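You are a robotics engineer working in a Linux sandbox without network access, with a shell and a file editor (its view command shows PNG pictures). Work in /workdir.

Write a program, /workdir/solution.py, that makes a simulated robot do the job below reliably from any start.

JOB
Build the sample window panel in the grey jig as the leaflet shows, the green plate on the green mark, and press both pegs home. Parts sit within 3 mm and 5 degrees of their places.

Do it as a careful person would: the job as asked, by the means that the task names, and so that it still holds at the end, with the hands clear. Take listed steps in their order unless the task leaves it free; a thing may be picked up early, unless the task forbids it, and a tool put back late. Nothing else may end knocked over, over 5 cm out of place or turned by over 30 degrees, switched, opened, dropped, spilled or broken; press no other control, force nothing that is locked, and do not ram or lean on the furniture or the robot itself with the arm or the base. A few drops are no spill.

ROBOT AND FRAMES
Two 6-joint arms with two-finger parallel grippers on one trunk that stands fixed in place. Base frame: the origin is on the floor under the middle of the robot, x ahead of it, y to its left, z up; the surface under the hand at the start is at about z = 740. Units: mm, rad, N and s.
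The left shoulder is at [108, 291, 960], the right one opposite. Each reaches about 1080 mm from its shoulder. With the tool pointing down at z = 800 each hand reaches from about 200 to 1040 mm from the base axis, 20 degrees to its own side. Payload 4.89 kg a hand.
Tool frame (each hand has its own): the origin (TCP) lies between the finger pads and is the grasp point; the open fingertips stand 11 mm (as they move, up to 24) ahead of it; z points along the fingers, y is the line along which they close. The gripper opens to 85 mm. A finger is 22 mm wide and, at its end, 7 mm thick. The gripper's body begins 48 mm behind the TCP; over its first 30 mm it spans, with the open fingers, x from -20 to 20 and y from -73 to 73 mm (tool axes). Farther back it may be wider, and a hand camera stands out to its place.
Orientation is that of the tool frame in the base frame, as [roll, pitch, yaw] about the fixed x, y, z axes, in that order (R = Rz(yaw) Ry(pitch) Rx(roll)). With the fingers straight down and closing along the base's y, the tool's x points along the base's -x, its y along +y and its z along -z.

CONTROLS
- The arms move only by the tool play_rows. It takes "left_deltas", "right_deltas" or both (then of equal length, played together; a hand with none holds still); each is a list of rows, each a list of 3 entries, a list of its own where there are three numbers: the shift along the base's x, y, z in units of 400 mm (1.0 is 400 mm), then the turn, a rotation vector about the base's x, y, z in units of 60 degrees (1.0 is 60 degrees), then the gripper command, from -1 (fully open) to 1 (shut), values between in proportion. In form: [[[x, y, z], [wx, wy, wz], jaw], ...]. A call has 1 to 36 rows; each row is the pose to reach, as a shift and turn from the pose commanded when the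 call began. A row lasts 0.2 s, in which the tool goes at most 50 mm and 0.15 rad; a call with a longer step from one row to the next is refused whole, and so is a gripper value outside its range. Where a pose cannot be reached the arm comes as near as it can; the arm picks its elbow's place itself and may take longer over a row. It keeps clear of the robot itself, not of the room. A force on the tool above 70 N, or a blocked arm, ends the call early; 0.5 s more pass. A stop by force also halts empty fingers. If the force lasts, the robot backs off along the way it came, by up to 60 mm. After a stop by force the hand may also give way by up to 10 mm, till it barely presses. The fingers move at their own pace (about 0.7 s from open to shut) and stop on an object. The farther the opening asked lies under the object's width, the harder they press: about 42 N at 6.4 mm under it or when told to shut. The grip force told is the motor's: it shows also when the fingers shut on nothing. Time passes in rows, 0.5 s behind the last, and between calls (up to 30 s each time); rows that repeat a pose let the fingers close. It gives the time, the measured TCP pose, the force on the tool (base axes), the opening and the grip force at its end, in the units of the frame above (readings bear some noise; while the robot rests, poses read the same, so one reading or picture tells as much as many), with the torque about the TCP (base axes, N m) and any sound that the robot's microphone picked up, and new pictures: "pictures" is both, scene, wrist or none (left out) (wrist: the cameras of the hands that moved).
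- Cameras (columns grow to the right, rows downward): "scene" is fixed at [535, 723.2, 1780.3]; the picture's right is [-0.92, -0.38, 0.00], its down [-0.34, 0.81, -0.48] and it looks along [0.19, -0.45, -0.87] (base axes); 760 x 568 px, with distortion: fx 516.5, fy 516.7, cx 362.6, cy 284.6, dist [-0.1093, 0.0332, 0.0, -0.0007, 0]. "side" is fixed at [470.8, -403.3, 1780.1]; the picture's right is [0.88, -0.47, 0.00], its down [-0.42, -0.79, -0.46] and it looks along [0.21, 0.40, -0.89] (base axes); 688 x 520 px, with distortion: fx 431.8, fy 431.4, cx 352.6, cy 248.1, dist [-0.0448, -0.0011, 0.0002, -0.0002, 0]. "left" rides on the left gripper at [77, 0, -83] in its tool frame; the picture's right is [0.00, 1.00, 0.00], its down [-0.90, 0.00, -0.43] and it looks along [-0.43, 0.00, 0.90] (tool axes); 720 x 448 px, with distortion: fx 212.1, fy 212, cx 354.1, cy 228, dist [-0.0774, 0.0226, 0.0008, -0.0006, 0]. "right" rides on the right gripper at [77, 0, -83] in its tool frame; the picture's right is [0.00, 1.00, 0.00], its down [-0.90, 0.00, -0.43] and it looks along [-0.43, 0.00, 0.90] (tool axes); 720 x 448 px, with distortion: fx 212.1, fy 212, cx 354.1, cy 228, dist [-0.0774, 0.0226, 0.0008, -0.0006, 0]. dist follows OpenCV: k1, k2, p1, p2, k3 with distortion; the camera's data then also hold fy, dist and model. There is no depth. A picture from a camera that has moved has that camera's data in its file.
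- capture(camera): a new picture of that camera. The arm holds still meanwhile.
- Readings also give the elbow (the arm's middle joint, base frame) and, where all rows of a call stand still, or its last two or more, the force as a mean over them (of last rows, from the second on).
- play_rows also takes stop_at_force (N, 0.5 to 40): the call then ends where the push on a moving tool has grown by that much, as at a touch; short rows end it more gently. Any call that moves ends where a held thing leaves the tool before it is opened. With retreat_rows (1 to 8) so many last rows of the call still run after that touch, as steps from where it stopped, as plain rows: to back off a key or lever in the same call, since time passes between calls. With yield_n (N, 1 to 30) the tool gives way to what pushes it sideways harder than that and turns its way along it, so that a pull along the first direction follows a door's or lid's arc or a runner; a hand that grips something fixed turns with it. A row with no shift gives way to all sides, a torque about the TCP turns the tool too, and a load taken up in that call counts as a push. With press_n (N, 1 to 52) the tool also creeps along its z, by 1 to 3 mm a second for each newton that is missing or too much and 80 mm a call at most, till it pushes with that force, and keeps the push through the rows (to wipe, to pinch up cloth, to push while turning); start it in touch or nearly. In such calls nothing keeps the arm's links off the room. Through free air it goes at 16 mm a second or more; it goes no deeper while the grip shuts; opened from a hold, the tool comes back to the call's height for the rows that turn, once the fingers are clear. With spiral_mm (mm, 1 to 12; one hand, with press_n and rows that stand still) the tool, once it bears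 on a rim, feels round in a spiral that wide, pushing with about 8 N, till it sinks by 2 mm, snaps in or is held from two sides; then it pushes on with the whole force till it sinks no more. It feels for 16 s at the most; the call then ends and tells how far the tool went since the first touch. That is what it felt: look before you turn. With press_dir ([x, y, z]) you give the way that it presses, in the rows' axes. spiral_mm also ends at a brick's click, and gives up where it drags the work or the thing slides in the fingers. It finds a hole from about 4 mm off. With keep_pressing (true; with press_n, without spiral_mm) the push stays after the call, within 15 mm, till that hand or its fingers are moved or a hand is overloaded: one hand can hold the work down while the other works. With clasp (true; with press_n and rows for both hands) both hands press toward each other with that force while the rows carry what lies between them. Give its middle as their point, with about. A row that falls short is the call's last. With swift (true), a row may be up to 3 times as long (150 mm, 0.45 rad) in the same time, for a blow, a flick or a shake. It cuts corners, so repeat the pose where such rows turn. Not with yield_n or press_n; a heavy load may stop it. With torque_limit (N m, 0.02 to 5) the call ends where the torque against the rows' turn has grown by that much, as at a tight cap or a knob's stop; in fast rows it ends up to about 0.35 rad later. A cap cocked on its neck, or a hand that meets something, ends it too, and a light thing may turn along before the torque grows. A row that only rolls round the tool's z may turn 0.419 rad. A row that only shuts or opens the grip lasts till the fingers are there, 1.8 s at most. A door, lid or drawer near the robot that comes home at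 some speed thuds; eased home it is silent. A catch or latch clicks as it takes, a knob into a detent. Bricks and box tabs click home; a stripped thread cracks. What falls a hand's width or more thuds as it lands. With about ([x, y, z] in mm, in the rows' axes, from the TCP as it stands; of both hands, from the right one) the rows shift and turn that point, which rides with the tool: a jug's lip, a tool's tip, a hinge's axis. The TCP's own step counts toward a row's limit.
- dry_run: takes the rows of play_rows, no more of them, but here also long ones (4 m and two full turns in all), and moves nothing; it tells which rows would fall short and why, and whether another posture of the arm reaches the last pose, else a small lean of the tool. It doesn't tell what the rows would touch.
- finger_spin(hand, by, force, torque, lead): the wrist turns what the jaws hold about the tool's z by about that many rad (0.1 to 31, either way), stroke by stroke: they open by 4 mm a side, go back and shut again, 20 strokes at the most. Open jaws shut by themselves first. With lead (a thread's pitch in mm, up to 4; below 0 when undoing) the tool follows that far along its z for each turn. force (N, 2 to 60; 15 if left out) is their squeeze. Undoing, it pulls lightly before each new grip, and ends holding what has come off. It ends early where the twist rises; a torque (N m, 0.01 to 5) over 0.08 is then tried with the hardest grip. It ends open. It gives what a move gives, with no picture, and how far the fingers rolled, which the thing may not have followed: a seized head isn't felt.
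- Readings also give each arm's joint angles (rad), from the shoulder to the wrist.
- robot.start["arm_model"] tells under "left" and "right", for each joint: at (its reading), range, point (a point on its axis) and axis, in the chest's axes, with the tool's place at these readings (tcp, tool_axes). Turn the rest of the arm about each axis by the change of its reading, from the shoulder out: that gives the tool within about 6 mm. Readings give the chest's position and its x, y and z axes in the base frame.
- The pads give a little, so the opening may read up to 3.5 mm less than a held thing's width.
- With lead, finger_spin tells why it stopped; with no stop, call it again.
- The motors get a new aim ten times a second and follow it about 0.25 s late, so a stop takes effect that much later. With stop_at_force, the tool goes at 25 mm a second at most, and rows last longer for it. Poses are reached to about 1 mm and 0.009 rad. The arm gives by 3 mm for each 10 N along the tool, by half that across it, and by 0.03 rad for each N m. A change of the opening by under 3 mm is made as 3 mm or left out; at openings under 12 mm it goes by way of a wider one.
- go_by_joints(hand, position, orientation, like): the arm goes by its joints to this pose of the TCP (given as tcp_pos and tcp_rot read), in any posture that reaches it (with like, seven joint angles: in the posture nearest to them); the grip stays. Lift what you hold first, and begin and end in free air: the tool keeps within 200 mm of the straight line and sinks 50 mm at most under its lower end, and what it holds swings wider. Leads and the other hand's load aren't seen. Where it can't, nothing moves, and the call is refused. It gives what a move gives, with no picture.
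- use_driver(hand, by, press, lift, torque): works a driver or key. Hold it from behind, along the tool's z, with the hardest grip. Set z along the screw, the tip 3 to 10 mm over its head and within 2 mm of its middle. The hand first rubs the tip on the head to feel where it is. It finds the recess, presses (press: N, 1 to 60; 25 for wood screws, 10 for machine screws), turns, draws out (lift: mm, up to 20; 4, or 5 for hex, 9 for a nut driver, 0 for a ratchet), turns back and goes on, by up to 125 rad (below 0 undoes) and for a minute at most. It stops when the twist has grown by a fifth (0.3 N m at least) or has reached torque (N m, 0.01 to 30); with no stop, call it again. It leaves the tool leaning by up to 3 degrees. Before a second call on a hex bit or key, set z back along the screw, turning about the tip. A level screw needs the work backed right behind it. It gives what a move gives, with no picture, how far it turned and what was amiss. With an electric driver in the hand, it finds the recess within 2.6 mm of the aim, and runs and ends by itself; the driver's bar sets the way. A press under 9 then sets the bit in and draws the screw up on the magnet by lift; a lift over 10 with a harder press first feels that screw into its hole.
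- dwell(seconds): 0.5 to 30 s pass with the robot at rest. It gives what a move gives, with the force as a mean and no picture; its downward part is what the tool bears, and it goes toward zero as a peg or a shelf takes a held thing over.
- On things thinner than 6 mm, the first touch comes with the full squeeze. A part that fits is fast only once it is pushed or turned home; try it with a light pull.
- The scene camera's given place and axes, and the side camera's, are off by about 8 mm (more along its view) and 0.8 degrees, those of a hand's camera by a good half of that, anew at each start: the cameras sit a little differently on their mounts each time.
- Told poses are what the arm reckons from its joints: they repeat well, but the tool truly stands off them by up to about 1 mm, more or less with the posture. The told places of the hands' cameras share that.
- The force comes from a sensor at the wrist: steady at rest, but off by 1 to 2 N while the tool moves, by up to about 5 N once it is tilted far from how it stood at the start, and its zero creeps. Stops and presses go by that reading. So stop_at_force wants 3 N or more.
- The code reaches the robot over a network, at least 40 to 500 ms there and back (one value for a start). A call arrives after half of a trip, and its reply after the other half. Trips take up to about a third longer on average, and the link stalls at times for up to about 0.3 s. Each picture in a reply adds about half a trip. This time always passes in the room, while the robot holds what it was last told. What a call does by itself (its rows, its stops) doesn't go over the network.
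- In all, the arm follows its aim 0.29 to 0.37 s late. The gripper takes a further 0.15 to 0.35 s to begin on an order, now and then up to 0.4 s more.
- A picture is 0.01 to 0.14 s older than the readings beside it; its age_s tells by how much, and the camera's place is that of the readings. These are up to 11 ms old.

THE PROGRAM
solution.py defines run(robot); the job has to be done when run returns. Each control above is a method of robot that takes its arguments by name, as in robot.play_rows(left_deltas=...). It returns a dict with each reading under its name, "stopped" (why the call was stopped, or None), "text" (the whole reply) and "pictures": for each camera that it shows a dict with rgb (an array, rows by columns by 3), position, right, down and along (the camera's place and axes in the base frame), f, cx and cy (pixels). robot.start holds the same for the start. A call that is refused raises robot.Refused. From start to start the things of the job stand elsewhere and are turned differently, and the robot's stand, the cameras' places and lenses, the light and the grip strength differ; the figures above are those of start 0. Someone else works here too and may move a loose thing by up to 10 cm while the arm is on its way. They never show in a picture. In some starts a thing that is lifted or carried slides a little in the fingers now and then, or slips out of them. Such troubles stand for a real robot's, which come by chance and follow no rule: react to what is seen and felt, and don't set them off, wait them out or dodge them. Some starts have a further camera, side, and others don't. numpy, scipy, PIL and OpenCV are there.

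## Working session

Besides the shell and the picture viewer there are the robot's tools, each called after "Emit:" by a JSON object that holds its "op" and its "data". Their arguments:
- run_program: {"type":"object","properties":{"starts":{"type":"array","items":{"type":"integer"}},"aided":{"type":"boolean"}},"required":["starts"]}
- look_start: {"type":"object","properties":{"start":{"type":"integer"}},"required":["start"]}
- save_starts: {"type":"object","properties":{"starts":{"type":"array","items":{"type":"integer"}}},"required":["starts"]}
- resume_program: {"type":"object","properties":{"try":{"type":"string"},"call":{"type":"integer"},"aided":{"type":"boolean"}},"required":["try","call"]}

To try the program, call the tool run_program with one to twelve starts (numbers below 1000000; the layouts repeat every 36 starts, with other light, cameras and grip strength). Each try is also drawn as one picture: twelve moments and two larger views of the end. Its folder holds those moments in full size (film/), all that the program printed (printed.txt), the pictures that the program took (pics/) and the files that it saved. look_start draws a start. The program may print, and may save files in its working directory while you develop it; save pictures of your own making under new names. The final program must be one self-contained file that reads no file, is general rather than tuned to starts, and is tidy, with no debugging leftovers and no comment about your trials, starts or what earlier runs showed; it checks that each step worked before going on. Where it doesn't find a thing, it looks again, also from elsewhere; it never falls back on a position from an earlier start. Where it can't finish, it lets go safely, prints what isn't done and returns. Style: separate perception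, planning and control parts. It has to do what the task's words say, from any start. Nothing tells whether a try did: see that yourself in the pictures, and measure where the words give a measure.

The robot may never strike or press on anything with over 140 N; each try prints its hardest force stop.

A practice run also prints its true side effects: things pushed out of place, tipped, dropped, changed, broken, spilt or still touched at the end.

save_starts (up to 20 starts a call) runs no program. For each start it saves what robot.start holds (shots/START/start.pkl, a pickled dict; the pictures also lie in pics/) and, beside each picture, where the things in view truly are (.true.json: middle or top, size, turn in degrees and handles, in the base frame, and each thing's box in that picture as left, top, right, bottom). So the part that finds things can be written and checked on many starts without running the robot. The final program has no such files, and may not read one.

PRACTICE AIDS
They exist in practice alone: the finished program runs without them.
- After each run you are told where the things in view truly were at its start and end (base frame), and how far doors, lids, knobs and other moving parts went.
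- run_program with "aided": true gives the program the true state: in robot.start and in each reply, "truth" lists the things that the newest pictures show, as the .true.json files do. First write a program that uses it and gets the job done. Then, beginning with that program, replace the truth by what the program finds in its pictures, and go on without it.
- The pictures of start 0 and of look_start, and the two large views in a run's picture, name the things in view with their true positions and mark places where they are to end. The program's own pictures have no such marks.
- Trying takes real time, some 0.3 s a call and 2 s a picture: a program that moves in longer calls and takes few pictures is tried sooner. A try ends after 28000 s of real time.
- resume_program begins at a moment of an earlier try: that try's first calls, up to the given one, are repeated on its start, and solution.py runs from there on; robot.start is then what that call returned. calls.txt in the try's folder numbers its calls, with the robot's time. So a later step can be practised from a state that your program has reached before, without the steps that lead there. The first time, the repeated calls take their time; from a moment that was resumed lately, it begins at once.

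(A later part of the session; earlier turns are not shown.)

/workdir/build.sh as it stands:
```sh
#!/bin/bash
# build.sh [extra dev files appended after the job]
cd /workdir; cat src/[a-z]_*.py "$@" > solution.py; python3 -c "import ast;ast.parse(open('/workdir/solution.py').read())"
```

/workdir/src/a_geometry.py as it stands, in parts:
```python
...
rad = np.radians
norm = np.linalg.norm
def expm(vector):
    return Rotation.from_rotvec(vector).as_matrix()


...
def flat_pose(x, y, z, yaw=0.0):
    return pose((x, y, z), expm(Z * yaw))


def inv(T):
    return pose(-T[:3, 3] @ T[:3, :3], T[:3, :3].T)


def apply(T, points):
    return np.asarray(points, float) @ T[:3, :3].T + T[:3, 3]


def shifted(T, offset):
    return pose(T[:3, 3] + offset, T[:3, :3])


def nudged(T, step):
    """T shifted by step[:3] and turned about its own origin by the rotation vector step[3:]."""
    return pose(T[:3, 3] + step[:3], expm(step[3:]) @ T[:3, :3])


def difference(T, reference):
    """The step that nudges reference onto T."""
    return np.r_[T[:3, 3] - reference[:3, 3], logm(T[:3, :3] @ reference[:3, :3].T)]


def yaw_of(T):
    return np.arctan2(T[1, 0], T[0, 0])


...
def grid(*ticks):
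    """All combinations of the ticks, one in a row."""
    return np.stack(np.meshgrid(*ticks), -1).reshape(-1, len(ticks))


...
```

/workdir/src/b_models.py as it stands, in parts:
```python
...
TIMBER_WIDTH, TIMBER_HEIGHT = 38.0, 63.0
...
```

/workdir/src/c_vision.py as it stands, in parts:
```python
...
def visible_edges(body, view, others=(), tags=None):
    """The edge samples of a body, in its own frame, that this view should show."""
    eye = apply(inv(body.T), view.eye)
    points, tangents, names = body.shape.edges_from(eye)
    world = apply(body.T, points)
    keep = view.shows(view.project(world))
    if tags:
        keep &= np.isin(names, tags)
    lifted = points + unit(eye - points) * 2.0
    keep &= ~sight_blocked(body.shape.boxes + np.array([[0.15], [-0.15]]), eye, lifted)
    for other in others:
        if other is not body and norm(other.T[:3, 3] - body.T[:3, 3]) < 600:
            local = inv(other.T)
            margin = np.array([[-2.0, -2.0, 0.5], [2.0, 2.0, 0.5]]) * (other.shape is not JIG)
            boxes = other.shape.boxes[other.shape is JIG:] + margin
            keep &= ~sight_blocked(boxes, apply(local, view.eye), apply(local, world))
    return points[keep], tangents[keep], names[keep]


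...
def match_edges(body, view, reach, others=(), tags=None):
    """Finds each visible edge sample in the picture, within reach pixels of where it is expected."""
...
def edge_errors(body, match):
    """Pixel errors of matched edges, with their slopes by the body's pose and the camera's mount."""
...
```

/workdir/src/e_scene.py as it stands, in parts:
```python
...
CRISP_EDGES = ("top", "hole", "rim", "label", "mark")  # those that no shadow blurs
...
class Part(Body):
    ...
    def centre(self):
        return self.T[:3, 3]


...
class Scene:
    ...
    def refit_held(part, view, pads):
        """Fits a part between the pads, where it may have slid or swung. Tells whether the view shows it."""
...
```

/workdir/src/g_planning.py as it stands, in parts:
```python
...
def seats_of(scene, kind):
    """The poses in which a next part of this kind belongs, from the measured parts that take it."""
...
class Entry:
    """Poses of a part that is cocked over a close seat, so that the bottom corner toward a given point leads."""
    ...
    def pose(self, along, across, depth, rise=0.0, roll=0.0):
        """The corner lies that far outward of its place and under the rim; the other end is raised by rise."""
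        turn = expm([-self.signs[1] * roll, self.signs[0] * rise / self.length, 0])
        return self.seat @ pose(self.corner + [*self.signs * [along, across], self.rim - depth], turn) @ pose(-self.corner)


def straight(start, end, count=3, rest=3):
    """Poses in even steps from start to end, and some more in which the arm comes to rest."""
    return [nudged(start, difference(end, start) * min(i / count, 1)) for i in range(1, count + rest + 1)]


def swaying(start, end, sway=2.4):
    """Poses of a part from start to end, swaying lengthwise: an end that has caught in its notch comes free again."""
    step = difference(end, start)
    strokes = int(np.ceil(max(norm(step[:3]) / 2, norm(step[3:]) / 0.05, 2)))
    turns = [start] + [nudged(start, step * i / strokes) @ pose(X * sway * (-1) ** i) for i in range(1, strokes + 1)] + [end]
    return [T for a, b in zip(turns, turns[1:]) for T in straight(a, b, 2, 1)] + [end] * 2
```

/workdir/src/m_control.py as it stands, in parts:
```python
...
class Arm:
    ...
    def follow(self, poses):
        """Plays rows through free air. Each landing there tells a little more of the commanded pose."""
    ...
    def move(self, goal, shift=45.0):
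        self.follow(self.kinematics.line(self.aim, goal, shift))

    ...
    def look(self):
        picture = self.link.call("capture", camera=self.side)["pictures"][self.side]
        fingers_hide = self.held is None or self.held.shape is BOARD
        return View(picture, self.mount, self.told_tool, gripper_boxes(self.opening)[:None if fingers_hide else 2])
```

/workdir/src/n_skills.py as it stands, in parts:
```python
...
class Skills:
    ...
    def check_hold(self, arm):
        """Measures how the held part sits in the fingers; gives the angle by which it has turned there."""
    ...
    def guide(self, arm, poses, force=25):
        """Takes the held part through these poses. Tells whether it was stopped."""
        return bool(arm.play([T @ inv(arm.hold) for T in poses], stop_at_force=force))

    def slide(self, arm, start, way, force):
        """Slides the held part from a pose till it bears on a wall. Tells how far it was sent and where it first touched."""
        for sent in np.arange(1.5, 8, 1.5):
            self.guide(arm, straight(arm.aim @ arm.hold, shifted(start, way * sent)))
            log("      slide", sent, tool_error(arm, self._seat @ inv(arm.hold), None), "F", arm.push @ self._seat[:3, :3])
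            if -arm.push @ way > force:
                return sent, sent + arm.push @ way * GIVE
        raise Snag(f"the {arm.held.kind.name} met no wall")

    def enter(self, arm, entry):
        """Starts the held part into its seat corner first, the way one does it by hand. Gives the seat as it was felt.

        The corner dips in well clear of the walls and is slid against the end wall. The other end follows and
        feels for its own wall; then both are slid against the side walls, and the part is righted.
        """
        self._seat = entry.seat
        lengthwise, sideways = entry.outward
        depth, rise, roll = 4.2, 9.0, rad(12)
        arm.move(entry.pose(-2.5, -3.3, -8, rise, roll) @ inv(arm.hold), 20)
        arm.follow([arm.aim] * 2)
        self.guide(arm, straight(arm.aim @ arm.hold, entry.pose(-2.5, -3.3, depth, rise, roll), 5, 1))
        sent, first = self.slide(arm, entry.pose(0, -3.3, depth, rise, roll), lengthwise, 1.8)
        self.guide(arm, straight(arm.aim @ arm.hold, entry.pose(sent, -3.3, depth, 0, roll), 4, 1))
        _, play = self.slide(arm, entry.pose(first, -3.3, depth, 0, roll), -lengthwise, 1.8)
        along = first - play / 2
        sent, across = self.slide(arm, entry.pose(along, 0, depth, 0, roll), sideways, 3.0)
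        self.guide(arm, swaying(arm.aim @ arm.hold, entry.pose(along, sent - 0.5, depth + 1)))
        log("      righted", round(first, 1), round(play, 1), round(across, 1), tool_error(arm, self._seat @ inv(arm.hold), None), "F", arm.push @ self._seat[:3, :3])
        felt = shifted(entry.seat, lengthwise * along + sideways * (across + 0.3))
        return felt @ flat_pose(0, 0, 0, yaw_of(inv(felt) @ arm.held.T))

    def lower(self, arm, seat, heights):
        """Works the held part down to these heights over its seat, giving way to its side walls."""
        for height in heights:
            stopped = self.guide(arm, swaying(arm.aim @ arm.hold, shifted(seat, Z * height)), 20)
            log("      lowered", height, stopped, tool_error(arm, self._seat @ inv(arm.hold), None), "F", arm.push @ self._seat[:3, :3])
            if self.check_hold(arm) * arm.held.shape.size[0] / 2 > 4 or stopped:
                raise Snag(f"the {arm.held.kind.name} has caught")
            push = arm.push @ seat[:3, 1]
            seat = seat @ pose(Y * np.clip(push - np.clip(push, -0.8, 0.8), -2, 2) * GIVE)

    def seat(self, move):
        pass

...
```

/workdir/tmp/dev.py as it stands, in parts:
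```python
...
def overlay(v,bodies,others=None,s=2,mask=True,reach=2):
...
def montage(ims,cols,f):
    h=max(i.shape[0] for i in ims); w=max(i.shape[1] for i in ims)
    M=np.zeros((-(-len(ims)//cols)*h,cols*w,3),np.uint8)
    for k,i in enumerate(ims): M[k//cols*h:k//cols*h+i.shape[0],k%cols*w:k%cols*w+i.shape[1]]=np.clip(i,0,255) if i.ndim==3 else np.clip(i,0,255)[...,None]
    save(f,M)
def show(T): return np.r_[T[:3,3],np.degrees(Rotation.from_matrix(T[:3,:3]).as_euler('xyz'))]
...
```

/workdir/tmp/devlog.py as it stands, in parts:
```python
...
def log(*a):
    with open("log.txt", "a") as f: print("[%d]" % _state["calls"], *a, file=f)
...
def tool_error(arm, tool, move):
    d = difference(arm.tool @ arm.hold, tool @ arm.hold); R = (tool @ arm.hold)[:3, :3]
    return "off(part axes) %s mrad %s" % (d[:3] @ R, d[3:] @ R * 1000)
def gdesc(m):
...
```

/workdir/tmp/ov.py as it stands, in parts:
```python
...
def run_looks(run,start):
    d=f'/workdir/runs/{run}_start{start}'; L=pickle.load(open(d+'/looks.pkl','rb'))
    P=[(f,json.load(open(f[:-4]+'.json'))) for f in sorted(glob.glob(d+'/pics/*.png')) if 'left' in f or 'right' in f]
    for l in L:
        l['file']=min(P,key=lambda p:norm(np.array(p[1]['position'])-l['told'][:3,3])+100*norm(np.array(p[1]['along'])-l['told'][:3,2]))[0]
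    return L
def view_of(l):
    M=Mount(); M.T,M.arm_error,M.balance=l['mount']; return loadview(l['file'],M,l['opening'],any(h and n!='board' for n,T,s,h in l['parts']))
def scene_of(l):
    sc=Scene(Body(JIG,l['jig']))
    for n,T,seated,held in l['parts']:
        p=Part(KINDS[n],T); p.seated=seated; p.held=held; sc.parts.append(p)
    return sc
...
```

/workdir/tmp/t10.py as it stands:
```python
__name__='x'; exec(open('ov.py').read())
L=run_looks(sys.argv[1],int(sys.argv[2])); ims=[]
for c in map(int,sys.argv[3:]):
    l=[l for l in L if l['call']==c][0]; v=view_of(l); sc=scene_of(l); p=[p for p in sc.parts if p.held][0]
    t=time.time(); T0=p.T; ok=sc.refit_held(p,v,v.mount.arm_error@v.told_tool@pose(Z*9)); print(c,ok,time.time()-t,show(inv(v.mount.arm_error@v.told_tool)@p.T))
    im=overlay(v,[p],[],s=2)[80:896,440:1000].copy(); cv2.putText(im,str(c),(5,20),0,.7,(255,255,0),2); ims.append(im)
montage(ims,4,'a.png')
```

```bash
cd /workdir && python3 - <<'EOF'
p='src/g_planning.py'; s=open(p).read()
i=s.index('def swaying(')
s=s[:i]+'''def rocking(start, end, length, sway=1.7, stride=1.3):
    """Poses that walk a part down a close fit from start to end.

    An end that rubs on its wall catches there. So the part is leaned against each end wall in turn,
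    and only its free end is lowered.
    """
    step = difference(end, start)
    strokes = int(np.ceil(max(norm(step[:3]) / stride, 2)))
    rows, tilt = [start], 0.0
    for i in range(strokes):
        side = (-1) ** i
        rows += straight(rows[-1], nudged(start, step * i / strokes) @ on_foot(side * sway, tilt), 2, 0)
        tilt = -side * stride / length
        rows += straight(rows[-1], nudged(start, step * (i + 1) / strokes) @ on_foot(side * sway, tilt), 1, 1)
    return rows[1:] + straight(rows[-1], end, 2, 2)


def on_foot(shift, tilt):
    """A lengthwise shift of a part's underside, and a tilt about it."""
    return pose((shift, 0, -TIMBER_HEIGHT / 2), expm(Y * tilt)) @ pose(Z * TIMBER_HEIGHT / 2)


def swaying(start, end, length, sway=2.0):
    step = difference(end, start)
    strokes = int(np.ceil(max(norm(step[:3]) / 0.8, 2)))
    turns = [start] + [nudged(start, step * i / strokes) @ pose(X * sway * (-1) ** i) for i in range(1, strokes + 1)] + [end]
    return [T for a, b in zip(turns, turns[1:]) for T in straight(a, b, 2, 1)] + [end] * 2


def plain(start, end, length):
    return straight(start, end, int(norm(difference(end, start)[:3]) / 2) + 1)


WALK = [rocking]
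'''
open(p,'w').write(s)
p='src/n_skills.py'; s=open(p).read()
s=s.replace('''        sent, across = self.slide(arm, entry.pose(along, 0, depth, 0, roll), sideways, 3.0)
        self.guide(arm, swaying(arm.aim @ arm.hold, entry.pose(along, sent - 0.5, depth + 1)))
''','''        _, across = self.slide(arm, entry.pose(along, -1, depth, 0, roll), sideways, 1.6)
        across -= 1
        self.guide(arm, straight(arm.aim @ arm.hold, entry.pose(along, across + 1.7, depth), 5, 2))
        h = arm.hold; self.check_hold(arm); arm.hold = h
''')
s=s.replace('''        felt = shifted(entry.seat, lengthwise * along + sideways * (across + 0.3))
        return felt @ flat_pose(0, 0, 0, yaw_of(inv(felt) @ arm.held.T))
''','''        felt = shifted(entry.seat, lengthwise * along + sideways * (across + 0.3))
        self.guide(arm, straight(arm.aim @ arm.hold, shifted(felt, Z * (entry.rim - depth)), 1, 2))
        return felt
''')
s=s.replace("self.guide(arm, swaying(arm.aim @ arm.hold, shifted(seat, Z * height)), 20)","self.guide(arm, WALK[0](arm.aim @ arm.hold, shifted(seat, Z * height), arm.held.shape.size[0]), 20)")
s=s.replace("np.arange(1.5, 8, 1.5)","np.arange(1.2, 8, 1.2)")
open(p,'w').write(s)
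EOF
cat > tmp/x3.py <<'EOF'
def experiment(job):
    arm = [a for a in job.arms if a.held][0]; part = arm.held; sc = job.scene
    seat0 = min(seats_of(sc, part.kind), key=lambda s: norm(difference(s, part.T) * [1,1,1,99,99,99])); log("seat", show(inv(sc.jig.T) @ seat0))
    rng = np.random.default_rng(1); job.check_hold(arm)
    for k in range(18):
        WALK[0] = (rocking, swaying, plain)[k % 3]
        e = rng.uniform(-1, 1, 3) * [2, 2, .008]; seat = seat0 @ flat_pose(e[0], e[1], 0, e[2]); log("=== trial", k, WALK[0].__name__, e * [1, 1, 1000])
        entry = Entry(part, seat, arm.kinematics.base); h0 = arm.hold
        try:
            felt = job.enter(arm, entry); d = inv(seat0) @ felt
            job.lower(arm, felt, (entry.rim - 15, 25))
            print(k, WALK[0].__name__, "ok", d[:2, 3].round(1), round(difference(arm.hold, h0)[4] * 1000))
        except Snag as s: print(k, WALK[0].__name__, s)
        arm.move(shifted(arm.aim, Z * (seat[2, 3] + 85 - part.centre[2])), 10); job.check_hold(arm)
EOF
python3 tmp/mkresume.py 010 4 109 tmp/x3.py
```

```text
(no output)
```

Emit:
{"op": "resume_program", "data": {"try": "010_start4", "call": 109}}

```text
start 4: the program ran to its end; ended at 1332 s after 412 calls; force stops 0; side effects: wp trimmer1 is still touched; picture: runs/015_start4/film.png
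truly, at the start (base frame, mm): sole plate middle [665.0, 439.0, 771.0], turned -179.0 degrees; head plate middle [850.0, 603.0, 771.0], turned -2.0 degrees; wall stud middle [692.0, 300.0, 771.0], turned -2.0 degrees; window trimmer middle [881.0, 166.0, 771.0], turned -97.0 degrees; insulation block middle [522.0, -463.0, 770.0], turned 120.0 degrees; wall stud middle [651.0, 372.0, 771.0], turned -3.0 degrees; window trimmer middle [876.0, -52.0, 771.0], turned 77.0 degrees; insulation block middle [737.0, -489.0, 770.0], turned -177.0 degrees; sheathing board middle [725.0, -270.0, 776.0], turned 0.0 degrees; oak peg middle [548.0, 508.0, 749.0], turned -24.0 degrees; oak peg middle [928.0, 340.0, 749.0], turned 131.0 degrees
truly, at the end (base frame, mm): sole plate middle [679.0, 221.0, 789.0], turned 180.0 degrees; head plate middle [679.0, -102.0, 789.0], turned 0.0 degrees; wall stud middle [761.0, 61.0, 789.0], turned 90.0 degrees; window trimmer middle [881.0, 166.0, 771.0], turned -97.0 degrees; insulation block middle [522.0, -463.0, 770.0], turned 120.0 degrees; wall stud middle [598.0, 59.0, 789.0], turned -90.0 degrees; window trimmer middle [678.0, -15.0, 875.0], turned 1.0 degrees; insulation block middle [737.0, -489.0, 770.0], turned -177.0 degrees; sheathing board middle [725.0, -270.0, 776.0], turned 0.0 degrees; oak peg middle [548.0, 508.0, 749.0], turned -24.0 degrees; oak peg middle [928.0, 340.0, 749.0], turned 131.0 degrees; leaflet middle [1041.0, 63.0, 923.0], turned -90.0 degrees
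0 rocking ok [ 1.2 -0.9] 0
1 swaying ok [ 1.2 -0.2] 0
2 plain ok [ 0.3 -0.1] 0
3 rocking ok [-0.2 -0.1] 0
4 swaying ok [-0.4  0. ] 0
5 plain ok [0.2 0. ] 0
6 rocking ok [-0.  -0.1] 0
7 swaying ok [-0.2  0.5] 0
8 plain ok [-0.4 -0.1] 0
9 rocking ok [-0.6 -0.7] 0
10 swaying ok [-0.3  0.5] 0
11 plain ok [-0.1  0.6] 0
12 rocking ok [-0.3 -0.2] 0
13 swaying ok [-1.2  0.9] -15
14 plain the trimmer has caught
15 rocking ok [-0.6 -0.1] 0
16 swaying ok [-1.  -0.2] 0
17 plain ok [-1.2  0.6] -28
```

```bash
cd /workdir; sed -n '/=== trial 12/,/=== trial 16/p' runs/015_start4/log.txt | sed 's/off(part axes)//; s/refit_held trimmer//' | grep -v slide | cut -c1-150; sed -i 's/WALK\[0\] = (rocking, swaying, plain)\[k % 3\]/WALK[0] = rocking/; s/range(18)/range(10)/' tmp/x3.py; python3 tmp/mkresume.py 010 26 94 tmp/x3.py
```

```text
[383] === trial 12 rocking [-1.8  0.1 -0.7]
[395]      True [0.92, 0.92, 0.82, 0.89, 0.84, 0.77, 0.78] [ 0.2  0.  -0.4] [  0.  -10.6  -1.9]
[395]       righted -1.2 0.8 0.0  [ 1.6 -1.8 59.4] mrad [ 0.8  2.  -2.5] F [-0.3 -0.2 -0.7]
[398]       lowered 48.0 False  [ 1.7 -0.2 48.4] mrad [-1.2 -3.  -4.5] F [ 0.3 -0.4 -1.3]
[399]      True [0.94, 0.94, 0.88, 0.84, 0.9, 0.87, 0.88] [ 0.3 -0.3 -0.4] [  0.1 -12.1  -2. ]
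[402]       lowered 25 False  [ 1.9 -0.4 24.9] mrad [-4.4 -2.  -2.5] F [-0.  -0.1 -1.2]
[403]      True [0.88, 0.88, 0.87, 0.87, 0.89, 0.89, 0.93] [-0.7 -0.3 -1.2] [ 0.1 13.2  0.8]
[405]      True [0.97] [ 0.1 -0.  -0.5] [  0.  -10.8  -1.3]
[405] === trial 13 swaying [-1.8  0.6  5.6]
[419]      True [0.92, 0.92, 0.9, 0.88, 0.82, 0.9, 0.9] [-0.2 -0.4 -0.7] [ 0.1 -7.3 -0.5]
[419]       righted 0.5 2.2 -0.6  [ 0.9 -1.2 59.2] mrad [-1.4 -3.  -3.8] F [ 0.1 -0.4 -0.6]
[422]       lowered 48.0 False  [ 1.2  0.3 48.7] mrad [-1.4 -5.  -3.8] F [ 0.4 -1.3 -0.6]
[423]      True [0.94, 0.94, 0.88, 0.84, 0.85, 0.94, 0.87] [ 0.2 -0.3 -0.4] [  0.1 -15.2  -1.8]
[426]       lowered 25 False  [ 1.3 -0.4 25.4] mrad [ 4.8 -6.2 -3.7] F [ 1.4  0.5 -0.7]
[427]      True [0.92, 0.92, 0.82, 0.9, 0.88, 0.76, 0.89] [-0.2  0.3 -0.1] [-0.   4.2  1.6]
[429]      True [0.95, 0.95, 0.86, 0.95, 0.88, 0.82, 0.83] [ 0.   0.1 -0.2] [-0.   0.3 -0.1]
[429] === trial 14 plain [ 0.4 -1.   5.4]
[444]      True [0.94, 0.94, 0.85, 0.91, 0.84, 0.84, 0.92] [-0.3  0.1 -0.1] [-0.  -0.6  0.6]
[444]       righted 2.5 2.1 -1.2  [-1.2 -1.  59.3] mrad [-1.3  0.8 -2.4] F [-0.1 -0.7 -0.2]
[446]       lowered 48.0 False  [ 1.4  0.6 50.8] mrad [ 0.8 -5.2 -3.4] F [ 7.2 -2.1  4.7]
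[447]      True [0.84, 0.88, 0.93, 0.85, 0.8, 0.86, 0.8] [-0.9 -0.   0.4] [-0.1 92.2 -0.2]
[449]      True [0.97] [-0.1 -0.2  0.4] [ 0.1  0.5 -0.8]
[449] === trial 15 rocking [0. 0. 4.]
[464]      True [0.96, 0.96, 0.94, 0.89, 0.82, 0.97, 0.84] [0.4 0.  0.2] [ 0.   0.  -1.6]
[464]       righted 1.5 1.8 -0.1  [-0.7 -1.9 58.8] mrad [ 0.9  2.  -0.1] F [-0.4 -0.4 -0.7]
[467]       lowered 48.0 False  [ 0.2 -0.3 47.7] mrad [-2.3 -3.  -1.4] F [-0.3 -0.6 -0.7]
[468]      True [0.96, 0.96, 0.94, 0.97, 0.89, 0.85, 0.84] [0.3 0.2 0.2] [-0.  -3.5 -0.1]
[471]       lowered 25 False  [-1.  -0.1 24.7] mrad [-1.3  2.  -2.3] F [ 0.3 -0.  -1.3]
[472]      True [0.9, 0.9, 0.81, 0.88, 0.8, 0.91, 0.75] [ 0.1 -0.1  0.2] [0.  1.3 0.9]
[474]      True [0.99] [-0.   0.4  0.1] [-0.1  4.3  0.2]
[474] === trial 16 swaying [-1.4  1.3  2.9]
```

Emit:
{"op": "resume_program", "data": {"try": "010_start26", "call": 94}}

```text
start 26: the program ran to its end; ended at 484 s after 148 calls; force stops 0; side effects: wp stud0 is still touched; picture: runs/016_start26/film.png
truly, at the start (base frame, mm): sole plate middle [521.0, 548.0, 771.0], turned 175.0 degrees; head plate middle [563.0, 656.0, 771.0], turned -176.0 degrees; wall stud middle [609.0, 414.0, 771.0], turned -1.0 degrees; window trimmer middle [900.0, 472.0, 771.0], turned -177.0 degrees; insulation block middle [488.0, -389.0, 770.0], turned -134.0 degrees; wall stud middle [659.0, 481.0, 771.0], turned 0.0 degrees; window trimmer middle [840.0, 56.0, 771.0], turned -92.0 degrees; insulation block middle [667.0, -356.0, 770.0], turned -150.0 degrees; sheathing board middle [675.0, -170.0, 776.0], turned 0.0 degrees; oak peg middle [705.0, 547.0, 749.0], turned 101.0 degrees; oak peg middle [875.0, 652.0, 749.0],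 turned -41.0 degrees
truly, at the end (base frame, mm): sole plate middle [630.0, 321.0, 789.0], turned 180.0 degrees; head plate middle [630.0, -2.0, 789.0], turned 0.0 degrees; wall stud middle [712.0, 158.0, 877.0], turned 91.0 degrees; window trimmer middle [900.0, 472.0, 771.0], turned -177.0 degrees; insulation block middle [488.0, -389.0, 770.0], turned -134.0 degrees; wall stud middle [549.0, 160.0, 789.0], turned -90.0 degrees; window trimmer middle [840.0, 56.0, 771.0], turned -92.0 degrees; insulation block middle [667.0, -356.0, 770.0], turned -150.0 degrees; sheathing board middle [675.0, -170.0, 776.0], turned 0.0 degrees; oak peg middle [705.0, 547.0, 749.0], turned 101.0 degrees; oak peg middle [875.0, 652.0, 749.0], turned -41.0 degrees; leaflet middle [994.0, 160.0, 923.0], turned -90.0 degrees
0 rocking ok [1.  0.9] 16
1 rocking the stud met no wall
2 rocking the stud met no wall
3 rocking the stud has caught
4 rocking the stud met no wall
5 rocking the stud met no wall
6 rocking the stud met no wall
7 rocking the stud met no wall
8 rocking the stud met no wall
9 rocking the stud has caught
```

```bash
cd /workdir; sed -n '1,/=== trial 5/p' runs/016_start26/log.txt | sed 's/off(part axes)//; s/refit_held stud//' | cut -c1-150
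```

```text
[94] seat [80.58, -0.07, 31.5, 0.0, 0.0, 90.12]
[95]      True [0.88, 0.8, 0.82, 0.73, 0.73, 0.81, 0.74] [ 0.3  0.5 -0.1] [-0.2  4.9 -0.1]
[95] === trial 0 rocking [ 0.   1.8 -5.7]
[99]       slide 1.2  [ 2.4  3.9 66.8] mrad [-212.8   29.5    5. ] F [-0.2  0.6  0.1]
[100]       slide 2.4  [ 3.5  3.7 66.8] mrad [-212.8   27.5    4.8] F [-0.6  0.8  0.4]
[101]       slide 3.5999999999999996  [ 4.4  4.  66.3] mrad [-213.8   23.7    2.4] F [-2.2  0.1  2.3]
[103]       slide 1.2  [ 1.   3.7 61.9] mrad [-210.8   -0.3    0.8] F [0.1 0.3 0.2]
[104]       slide 2.4  [ 0.2  3.1 62.1] mrad [-210.8   -0.2   -0.2] F [-0.   0.7  0. ]
[105]       slide 3.5999999999999996  [-0.9  3.6 62.1] mrad [-210.8   -0.2   -0.2] F [2.2 0.2 0.4]
[106]       slide 1.2  [ 1.   6.3 63.2] mrad [-215.8    1.8    0.1] F [-1.  -1.8  3.2]
[108]      True [0.92, 0.92, 0.86, 0.84, 0.82, 0.91, 0.82] [-0.1  0.3 -0.2] [-0.   5.1  0.6]
[108]       righted 1.8 1.8 -1.2  [ 1.2  0.4 60.3] mrad [-1.8 -0.  -0.2] F [-2.  -3.5  4. ]
[111]       lowered 48.0 False  [ 2.2 -1.7 48.2] mrad [-2.8 -2.   2.8] F [-0.5 -2.8  1.3]
[112]      True [0.96, 0.89, 0.86, 0.9, 0.93, 0.85, 0.79] [-0.2  0.3  0.4] [-0.1  9.1  0.2]
[115]       lowered 25 False  [ 1.3 -2.4 25.1] mrad [-2.8  2.   2.8] F [-0.4  0.4 -0.3]
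[116]      True [0.93, 0.93, 0.92, 0.96, 0.88, 0.88, 0.88] [-0.8  0.6 -0.4] [-0.2 16.   0.3]
[118]      True [0.9, 0.9, 0.75, 0.86, 0.85, 0.78, 0.84] [ 0.1 -0.1 -0.1] [0.  9.  2.8]
[118] === trial 1 rocking [ 1.8 -0.8 -1.2]
[122]       slide 1.2  [ 2.1  4.  66.4] mrad [-207.9   28.1   -3.7] F [-0.1  0.5  0.4]
[123]       slide 2.4  [ 3.7  4.5 66.6] mrad [-207.9   28.1   -3.7] F [0.  0.5 0.2]
[124]       slide 3.5999999999999996  [ 5.1  3.9 66.8] mrad [-207.9   28.1   -3.7] F [0.  0.2 0.1]
[125]       slide 4.8  [ 6.   4.4 66.9] mrad [-207.9   28.1   -3.7] F [-0.2 -0.1  0.1]
[126]       slide 6.0  [ 7.3  3.9 66.8] mrad [-207.9   28.1   -3.7] F [-0.1  0.   0.5]
[127]       slide 7.2  [ 8.2  4.2 66.8] mrad [-207.9   28.1   -3.7] F [-0.1 -0.1 -0. ]
[129]      True [0.92, 0.86, 0.92, 0.81, 0.82, 0.86, 0.85] [ 0.4 -0.5  0.2] [ 0.1  2.1 -0. ]
[129] === trial 2 rocking [ 1.3 -0.4  0.8]
[133]       slide 1.2  [ 2.1  4.1 66.6] mrad [-207.    27.4    3.2] F [-0.5  0.2  0.1]
[134]       slide 2.4  [ 3.2  3.8 66.6] mrad [-207.    27.4    3.2] F [-0.6  0.1  0.4]
[135]       slide 3.5999999999999996  [ 4.3  4.  66.6] mrad [-207.    27.4    3.2] F [-0.2  0.1  0.5]
[136]       slide 4.8  [ 5.7  3.6 66.6] mrad [-207.    27.4    3.2] F [-0.4  0.   0.4]
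[137]       slide 6.0  [ 6.6  4.1 66.9] mrad [-207.    27.4    3.2] F [-0.2  0.1  0.2]
[138]       slide 7.2  [ 8.7  3.8 66.8] mrad [-207.    27.4    3.2] F [-0.6  0.1  0.1]
[140]      True [0.92, 0.91, 0.88, 0.92, 0.82, 0.88, 0.93] [-0.1 -0.4 -0. ] [ 0.1  2.2 -0.2]
[140] === trial 3 rocking [-1.9  1.   0.6]
[144]       slide 1.2  [ 2.2  3.8 66.3] mrad [-211.    34.3    4.1] F [-0.4  0.3 -0.3]
[145]       slide 2.4  [ 3.1  4.2 66.6] mrad [-211.    34.3    4.1] F [-0.5  0.6 -0.4]
[146]       slide 3.5999999999999996  [ 4.3  3.8 66.5] mrad [-211.    34.3    4.1] F [ 0.2  0.3 -0.2]
[147]       slide 4.8  [ 5.4  3.9 66.4] mrad [-211.    34.3    4.1] F [-0.2  0.3  0.1]
[148]       slide 6.0  [ 7.2  4.1 67.1] mrad [-211.1   33.1    6. ] F [-2.3  0.3  0.5]
[150]       slide 1.2  [ 3.5  3.4 62.3] mrad [-212.9    3.     4.8] F [ 0.   0.4 -0.1]
[151]       slide 2.4  [ 2.2  3.5 62.5] mrad [-212.9    3.     4.8] F [ 0.3  0.4 -0.1]
[152]       slide 3.5999999999999996  [ 0.7  3.6 62.5] mrad [-212.9    3.     4.8] F [ 0.2  0.4 -0.4]
[153]       slide 4.8  [-0.   3.2 62.8] mrad [-210.9    5.2    3.1] F [0.8 0.5 0.2]
[154]       slide 6.0  [-1.4  3.4 63.3] mrad [-212.9    6.1    4.2] F [2.5 0.7 1.2]
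[155]       slide 1.2  [ 2.2  6.5 62.4] mrad [-211.9    3.     4.8] F [0.4 0.6 0. ]
[156]       slide 2.4  [ 2.5  7.4 62.9] mrad [-211.9    3.2    2.9] F [-0.1 -0.3  1.1]
[157]       slide 3.5999999999999996  [ 2.2  8.8 62.9] mrad [-213.9    2.7    7.8] F [ 1.4 -1.1  2.8]
[158]       slide 4.8  [ 2.2  9.7 63. ] mrad [-217.9    2.1   12.7] F [-0.3 -3.2  2.9]
[160]      True [0.9, 0.9, 0.84, 0.82, 0.81, 0.79, 0.81] [ 0.2 -0.   0. ] [-0.  0.  2.]
[160]       righted 4.2 4.0 1.2  [ 2.   3.1 60. ] mrad [0.3 2.  8.8] F [-0.6  0.   3.8]
[163]       lowered 48.0 False  [ 2.6  0.1 49.1] mrad [-4.9 -5.   0.8] F [-0.2 -2.9  3.8]
[164]      True [0.92, 0.9, 0.85, 0.93, 0.85, 0.86, 0.8] [ 0.  -0.1  0.1] [  0.  -49.8  -1.4]
[166]      True [0.93, 0.93, 0.9, 0.89, 0.86, 0.88, 0.84] [ 0.1 -0.3 -0.1] [ 0.1 -5.2  1.5]
[166] === trial 4 rocking [-0.7  1.2 -3.1]
[170]       slide 1.2  [ 1.8  4.  66.7] mrad [-210.6   29.8   -0.5] F [ 0.1  0.7 -0.4]
[171]       slide 2.4  [ 3.4  4.  66.5] mrad [-210.6   29.8   -0.5] F [-0.4  0.5 -0.2]
[172]       slide 3.5999999999999996  [ 4.4  4.3 66.6] mrad [-210.6   29.8   -0.5] F [-0.1  0.6 -0.5]
[173]       slide 4.8  [ 5.9  4.  66.7] mrad [-210.6   29.8   -0.5] F [-0.   0.6 -0.5]
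[174]       slide 6.0  [ 6.6  4.2 66.8] mrad [-210.6   29.8   -0.5] F [-0.   0.7 -0.3]
[175]       slide 7.2  [ 7.8  3.6 66.7] mrad [-210.6   29.8   -0.5] F [-0.3  0.6 -0.6]
[177]      True [0.89, 0.89, 0.89, 0.86, 0.86, 0.85, 0.86] [ 0.8  0.1 -0.3] [-0.  -9.8  1.3]
[177] === trial 5 rocking [-0.2 -1.5 -1.6]
```

```bash
cd /workdir/tmp && sed -i 's/\[80:896,440:1000\]/[0:820,440:1000]/' t10.py && python3 t10.py 016 26 95 108 112 116 118 129 140 160 164 166 177 && python3 t10.py 016 26 95 108 116 129 >/dev/null
```

```text
95 True 0.5265021324157715 [  -0.42   -0.13   25.5   179.93   -0.15 -179.98]
108 True 0.39938807487487793 [  -0.41   -0.23   25.33  179.9    -0.13 -179.91]
112 True 0.3955073356628418 [  -0.11   -0.08   25.48  179.92   -0.67 -180.  ]
116 True 0.3978843688964844 [   0.02   -0.12   25.73  179.91   -0.9  -179.96]
118 True 0.3790299892425537 [   0.37   -0.05   25.76 -179.98   -1.39  179.88]
129 True 0.3986377716064453 [   0.13   -0.33   25.84  179.92   -0.96 -179.87]
140 True 0.49785423278808594 [   0.08   -0.31   25.84  179.93   -0.92 -179.89]
160 True 0.3949286937713623 [  0.01  -0.13  25.68 179.91  -0.91 179.92]
164 True 0.38165807723999023 [   0.14    0.05   25.72  179.98    1.98 -179.95]
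166 True 0.3967916965484619 [   0.12    0.     25.55  179.96    2.28 -179.96]
177 True 0.4124867916107178 [  -0.36   -0.24   25.94  179.97    2.48 -179.92]
```

View /workdir/tmp/a.png

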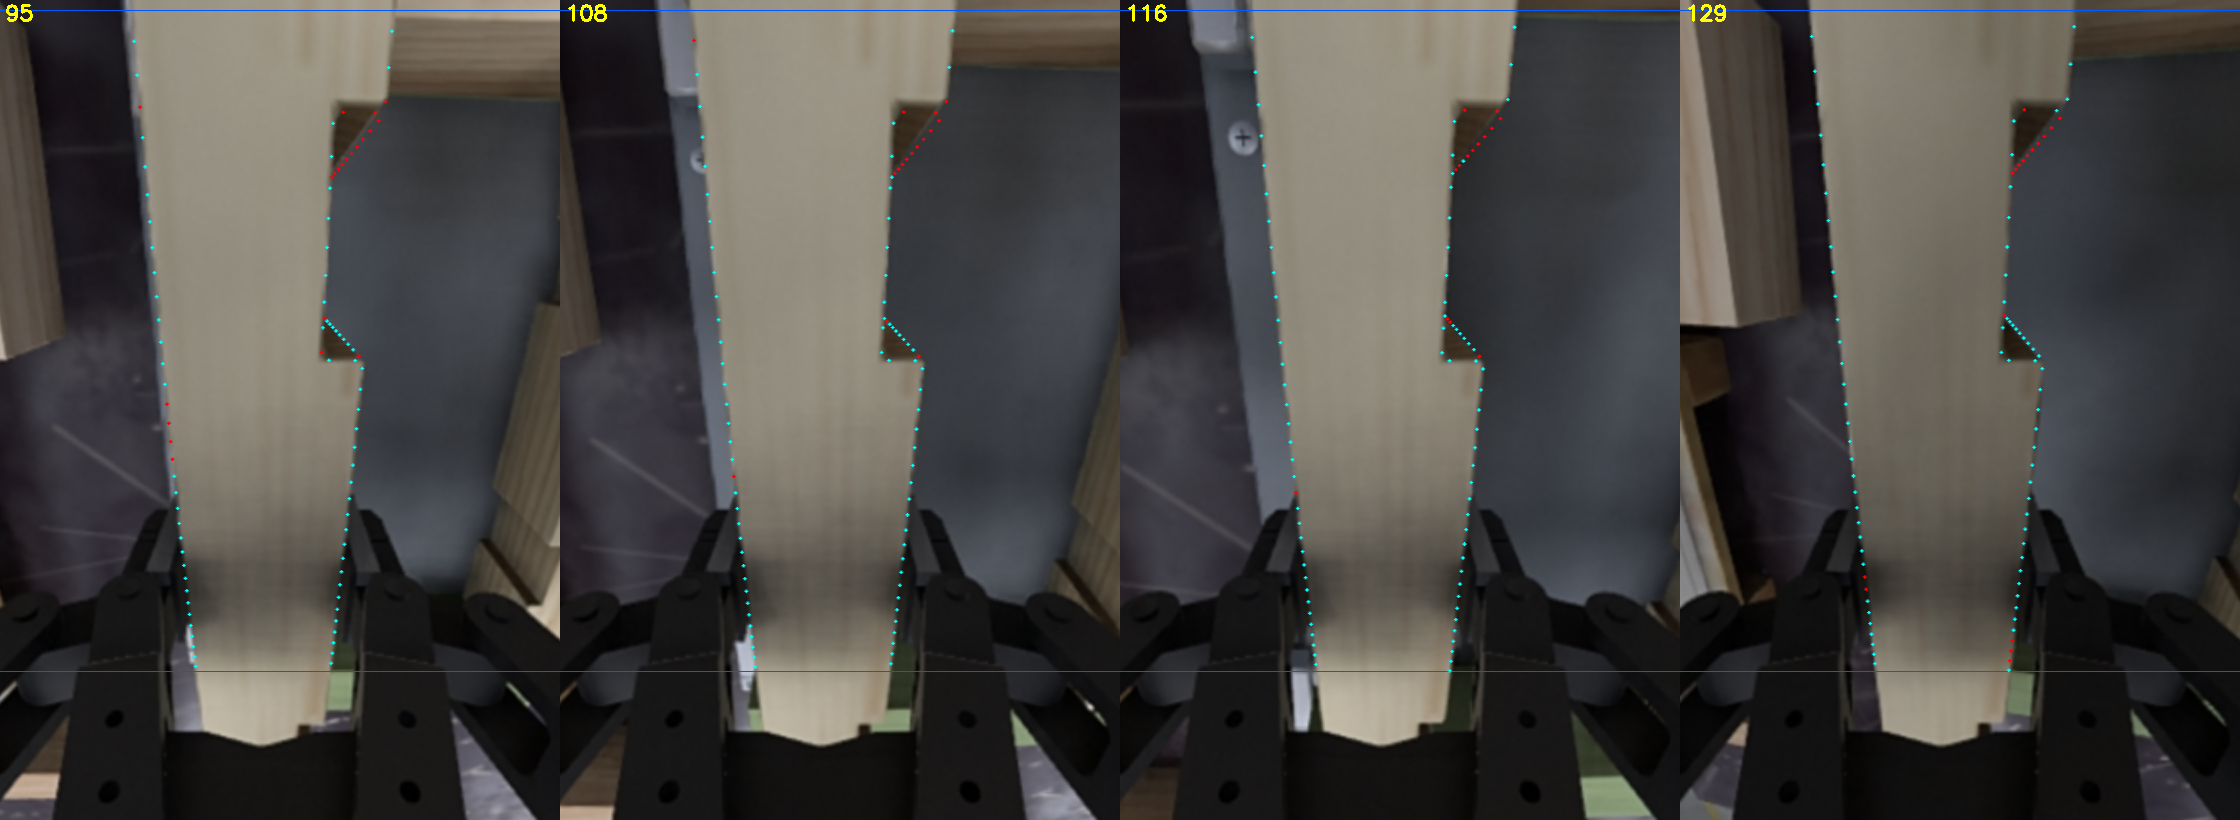

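```bash
cd /workdir && cat > tmp/x4.py <<'EOF'
def experiment(job):
    arm = [a for a in job.arms if a.held][0]; part = arm.held; sc = job.scene
    seat0 = min(seats_of(sc, part.kind), key=lambda s: norm(difference(s, part.T) * [1,1,1,99,99,99])); log("jig", show(sc.jig.T))
    def rep(tag):
        arm.follow([arm.aim] * 2); h = arm.hold; v = arm.look(); T0 = part.T
        sc.refit_held(part, v, arm.tool @ pose(Z * 9))
        for T in (T0, part.T):
            c = apply(T, grid(*part.shape.hull[0].T)); log(tag, show(T), "foot/top", round(c[:, 2].min(), 1), round(c[:, 2].max(), 1))
        part.T = T0
        tr = job.link.readings["truth"]; tr = tr if isinstance(tr, list) else sum(tr.values(), [])
        log([t for t in tr if t["name"] == "wall stud" and t["centre"][2] > 820])
    rep("flat")
    for p in (0.03, -0.03, 0.06, -0.06):
        arm.move(shifted(seat0, Z * 90) @ pose(rotation=expm(Y * p)) @ inv(arm.hold), 20); rep("pitch %.2f" % p)
    e = Entry(part, seat0, arm.kinematics.base)
    arm.move(e.pose(-2.5, -3.3, -8, 9, rad(12)) @ inv(arm.hold), 20); rep("cocked")
EOF
python3 tmp/mkresume.py 010 26 94 tmp/x4.py
```

```text
(no output)
```

Emit:
{"op": "resume_program", "data": {"try": "010_start26", "call": 94, "aided": true}}

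```text
start 26: the program ran to its end; ended at 223 s after 17 calls; force stops 0; side effects: wp stud0 is still touched; picture: runs/017_start26/film.png
truly, at the start (base frame, mm): sole plate middle [521.0, 548.0, 771.0], turned 175.0 degrees; head plate middle [563.0, 656.0, 771.0], turned -176.0 degrees; wall stud middle [609.0, 414.0, 771.0], turned -1.0 degrees; window trimmer middle [900.0, 472.0, 771.0], turned -177.0 degrees; insulation block middle [488.0, -389.0, 770.0], turned -134.0 degrees; wall stud middle [659.0, 481.0, 771.0], turned 0.0 degrees; window trimmer middle [840.0, 56.0, 771.0], turned -92.0 degrees; insulation block middle [667.0, -356.0, 770.0], turned -150.0 degrees; sheathing board middle [675.0, -170.0, 776.0], turned 0.0 degrees; oak peg middle [705.0, 547.0, 749.0], turned 101.0 degrees; oak peg middle [875.0, 652.0, 749.0], turned -41.0 degrees
truly, at the end (base frame, mm): sole plate middle [630.0, 321.0, 789.0], turned 180.0 degrees; head plate middle [630.0, -2.0, 789.0], turned 0.0 degrees; wall stud middle [705.0, 157.0, 870.0], turned 90.0 degrees; window trimmer middle [900.0, 472.0, 771.0], turned -177.0 degrees; insulation block middle [488.0, -389.0, 770.0], turned -134.0 degrees; wall stud middle [549.0, 159.0, 789.0], turned -90.0 degrees; window trimmer middle [840.0, 56.0, 771.0], turned -92.0 degrees; insulation block middle [667.0, -356.0, 770.0], turned -150.0 degrees; sheathing board middle [675.0, -170.0, 776.0], turned 0.0 degrees; oak peg middle [705.0, 547.0, 749.0], turned 101.0 degrees; oak peg middle [875.0, 652.0, 749.0], turned -41.0 degrees; leaflet middle [994.0, 160.0, 923.0], turned -90.0 degrees
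```

```bash
cd /workdir && cat runs/017_start26/log.txt | cut -c1-300
```

```text
[94] jig [629.55, 158.66, 758.0, -0.0, -0.0, -0.03]
[96]     refit_held stud True [0.9, 0.8, 0.83, 0.75, 0.78, 0.72, 0.83] [ 0.2  0.5 -0.1] [-0.2  4.3 -0.3]
[96] flat [710.12, 158.47, 874.31, -0.03, 0.29, 89.99] foot/top 842.1 906.6
[96] flat [709.61, 158.69, 874.16, -0.04, 0.53, 89.97] foot/top 841.3 907.1
[96] [{'name': 'wall stud', 'centre': [710.0, 159.0, 876.0], 'size': [299.0, 38.0, 63.0], 'yaw': 90.0, 'tilt': 0, 'foot_top_z': [844.0, 909.0]}]
[99]     refit_held stud True [0.83, 0.84, 0.79, 0.82, 0.83, 0.78, 0.89] [-1.   0.2 -0.1] [-0.1  8.1 -0.8]
[99] pitch 0.03 [710.25, 158.28, 880.21, -0.1, 1.38, 90.45] foot/top 845.1 915.3
[99] pitch 0.03 [710.01, 157.25, 880.13, -0.11, 1.84, 90.4] foot/top 843.8 916.4
[99] [{'name': 'wall stud', 'centre': [710.0, 159.0, 882.0], 'size': [299.0, 38.0, 63.0], 'yaw': 90.0, 'tilt': 2, 'foot_top_z': [846.0, 917.0]}]
[102]     refit_held stud True [0.88, 0.88, 0.85, 0.86, 0.81, 0.82, 0.81] [-0.6  0.1 -0.3] [-0.  14.4  0.2]
[102] pitch -0.03 [710.87, 159.08, 880.32, -0.16, -1.95, 89.82] foot/top 843.7 916.9
[102] pitch -0.03 [710.79, 158.51, 879.98, -0.16, -1.13, 89.82] foot/top 845.5 914.5
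[102] [{'name': 'wall stud', 'centre': [711.0, 159.0, 882.0], 'size': [299.0, 38.0, 63.0], 'yaw': 90.0, 'tilt': 2, 'foot_top_z': [846.0, 918.0]}]
[105]     refit_held stud True [0.84, 0.9, 0.9, 0.85, 0.85, 0.8, 0.81] [-1.4  0.4 -0. ] [-0.1  2.8 -0.8]
[105] pitch 0.06 [710.4, 158.87, 879.85, 0.02, 3.38, 90.27] foot/top 839.6 920.1
[105] pitch 0.06 [710.03, 157.44, 879.9, 0.01, 3.54, 90.23] foot/top 839.2 920.6
[105] [{'name': 'wall stud', 'centre': [710.0, 159.0, 882.0], 'size': [299.0, 38.0, 63.0], 'yaw': 90.0, 'tilt': 3, 'foot_top_z': [841.0, 922.0]}]
[108]     refit_held stud True [0.77, 0.84, 0.78, 0.7, 0.75, 0.72, 0.76] [-1.5 -0.   0.1] [ 0.1 33.1  2.5]
[108] pitch -0.06 [709.83, 158.85, 879.65, 0.14, -3.21, 90.22] foot/top 839.8 919.5
[108] pitch -0.06 [709.88, 157.3, 879.68, 0.14, -1.31, 90.36] foot/top 844.7 914.6
[108] [{'name': 'wall stud', 'centre': [710.0, 159.0, 881.0], 'size': [299.0, 38.0, 63.0], 'yaw': 90.0, 'tilt': 3, 'foot_top_z': [842.0, 921.0]}]
[111]     refit_held stud True [0.93, 0.88, 0.84, 0.81, 0.85, 0.81, 0.83] [-0.   0.3 -0.3] [-0.1  0.1  0.8]
[111] cocked [705.37, 157.14, 868.26, -11.96, 1.48, 89.93] foot/top 829.7 906.9
[111] cocked [705.13, 157.12, 867.89, -11.97, 1.49, 89.97] foot/top 829.3 906.5
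[111] [{'name': 'wall stud', 'centre': [705.0, 157.0, 870.0], 'size': [299.0, 38.0, 63.0], 'yaw': 90.0, 'tilt': 12, 'foot_top_z': [831.0, 909.0]}]
```

```bash
cd /workdir/tmp && cat > t11.py <<'EOF'
__name__='x'; exec(open('ov.py').read())
L=run_looks(sys.argv[1],int(sys.argv[2])); ims=[]
for c in map(int,sys.argv[3:]):
    l=[l for l in L if l['call']==c][0]; v=view_of(l); sc=scene_of(l); p=[p for p in sc.parts if p.held][0]
    im=overlay(v,[p],[],s=3,mask=False,reach=3)[0:1200,800:1400].copy(); cv2.putText(im,str(c),(5,20),0,.7,(255,255,0),2); ims.append(im)
    m=match_edges(p,v,3,(),CRISP_EDGES); e,J=edge_errors(p,m)
    for side in(-1,1):
        k=(np.sign(m['points'][:,1])==side)&(abs(m['tangents'][:,0])>.5); o=np.argsort(m['points'][k,0]); print(c,side,np.round(e[k][o][::2],1))
montage(ims,3,'a.png')
EOF
python3 t11.py 017 26 96 102 108
```

```text
96 -1 [ 2.9  2.6 -1.4  2.1  1.9 -1.4  1.8  1.9  1.4  1.4 -1.7 -0.9 -1.6 -1.8 -1.4 -1.   1.4]
96 1 [2.2 1.4 2.2 1.8 2.1 1.  1.8 1.  1.2 1.  1.1 1.2 0.4 0.2 0.9 1.1 0.9]
102 -1 [ 1.9  0.6  0.2  0.3  0.5  0.2  0.4 -0.2  0.1 -0.1 -0.8 -0.3 -1.4 -1.4 -0.8  2.7 -0.3]
102 1 [ 0.5 -0.4  1.1  0.6  0.8 -0.   0.9  0.3  0.4 -0.3  0.4  0.6 -0.2 -0.3  0.6  1.   1.5]
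108 -1 [-0.7 -0.7 -0.9 -0.7 -0.4  2.1  1.9  1.8  0.6  1.  -1.  -0.5 -1.5 -1.5 -1.  -0.8 -0.4]
108 1 [ 0.8  0.1  1.4  0.3  0.9  0.4  1.1  0.2  0.5 -0.2  0.3  0.6 -0.3 -0.2  0.6  1.1  1.5]
```

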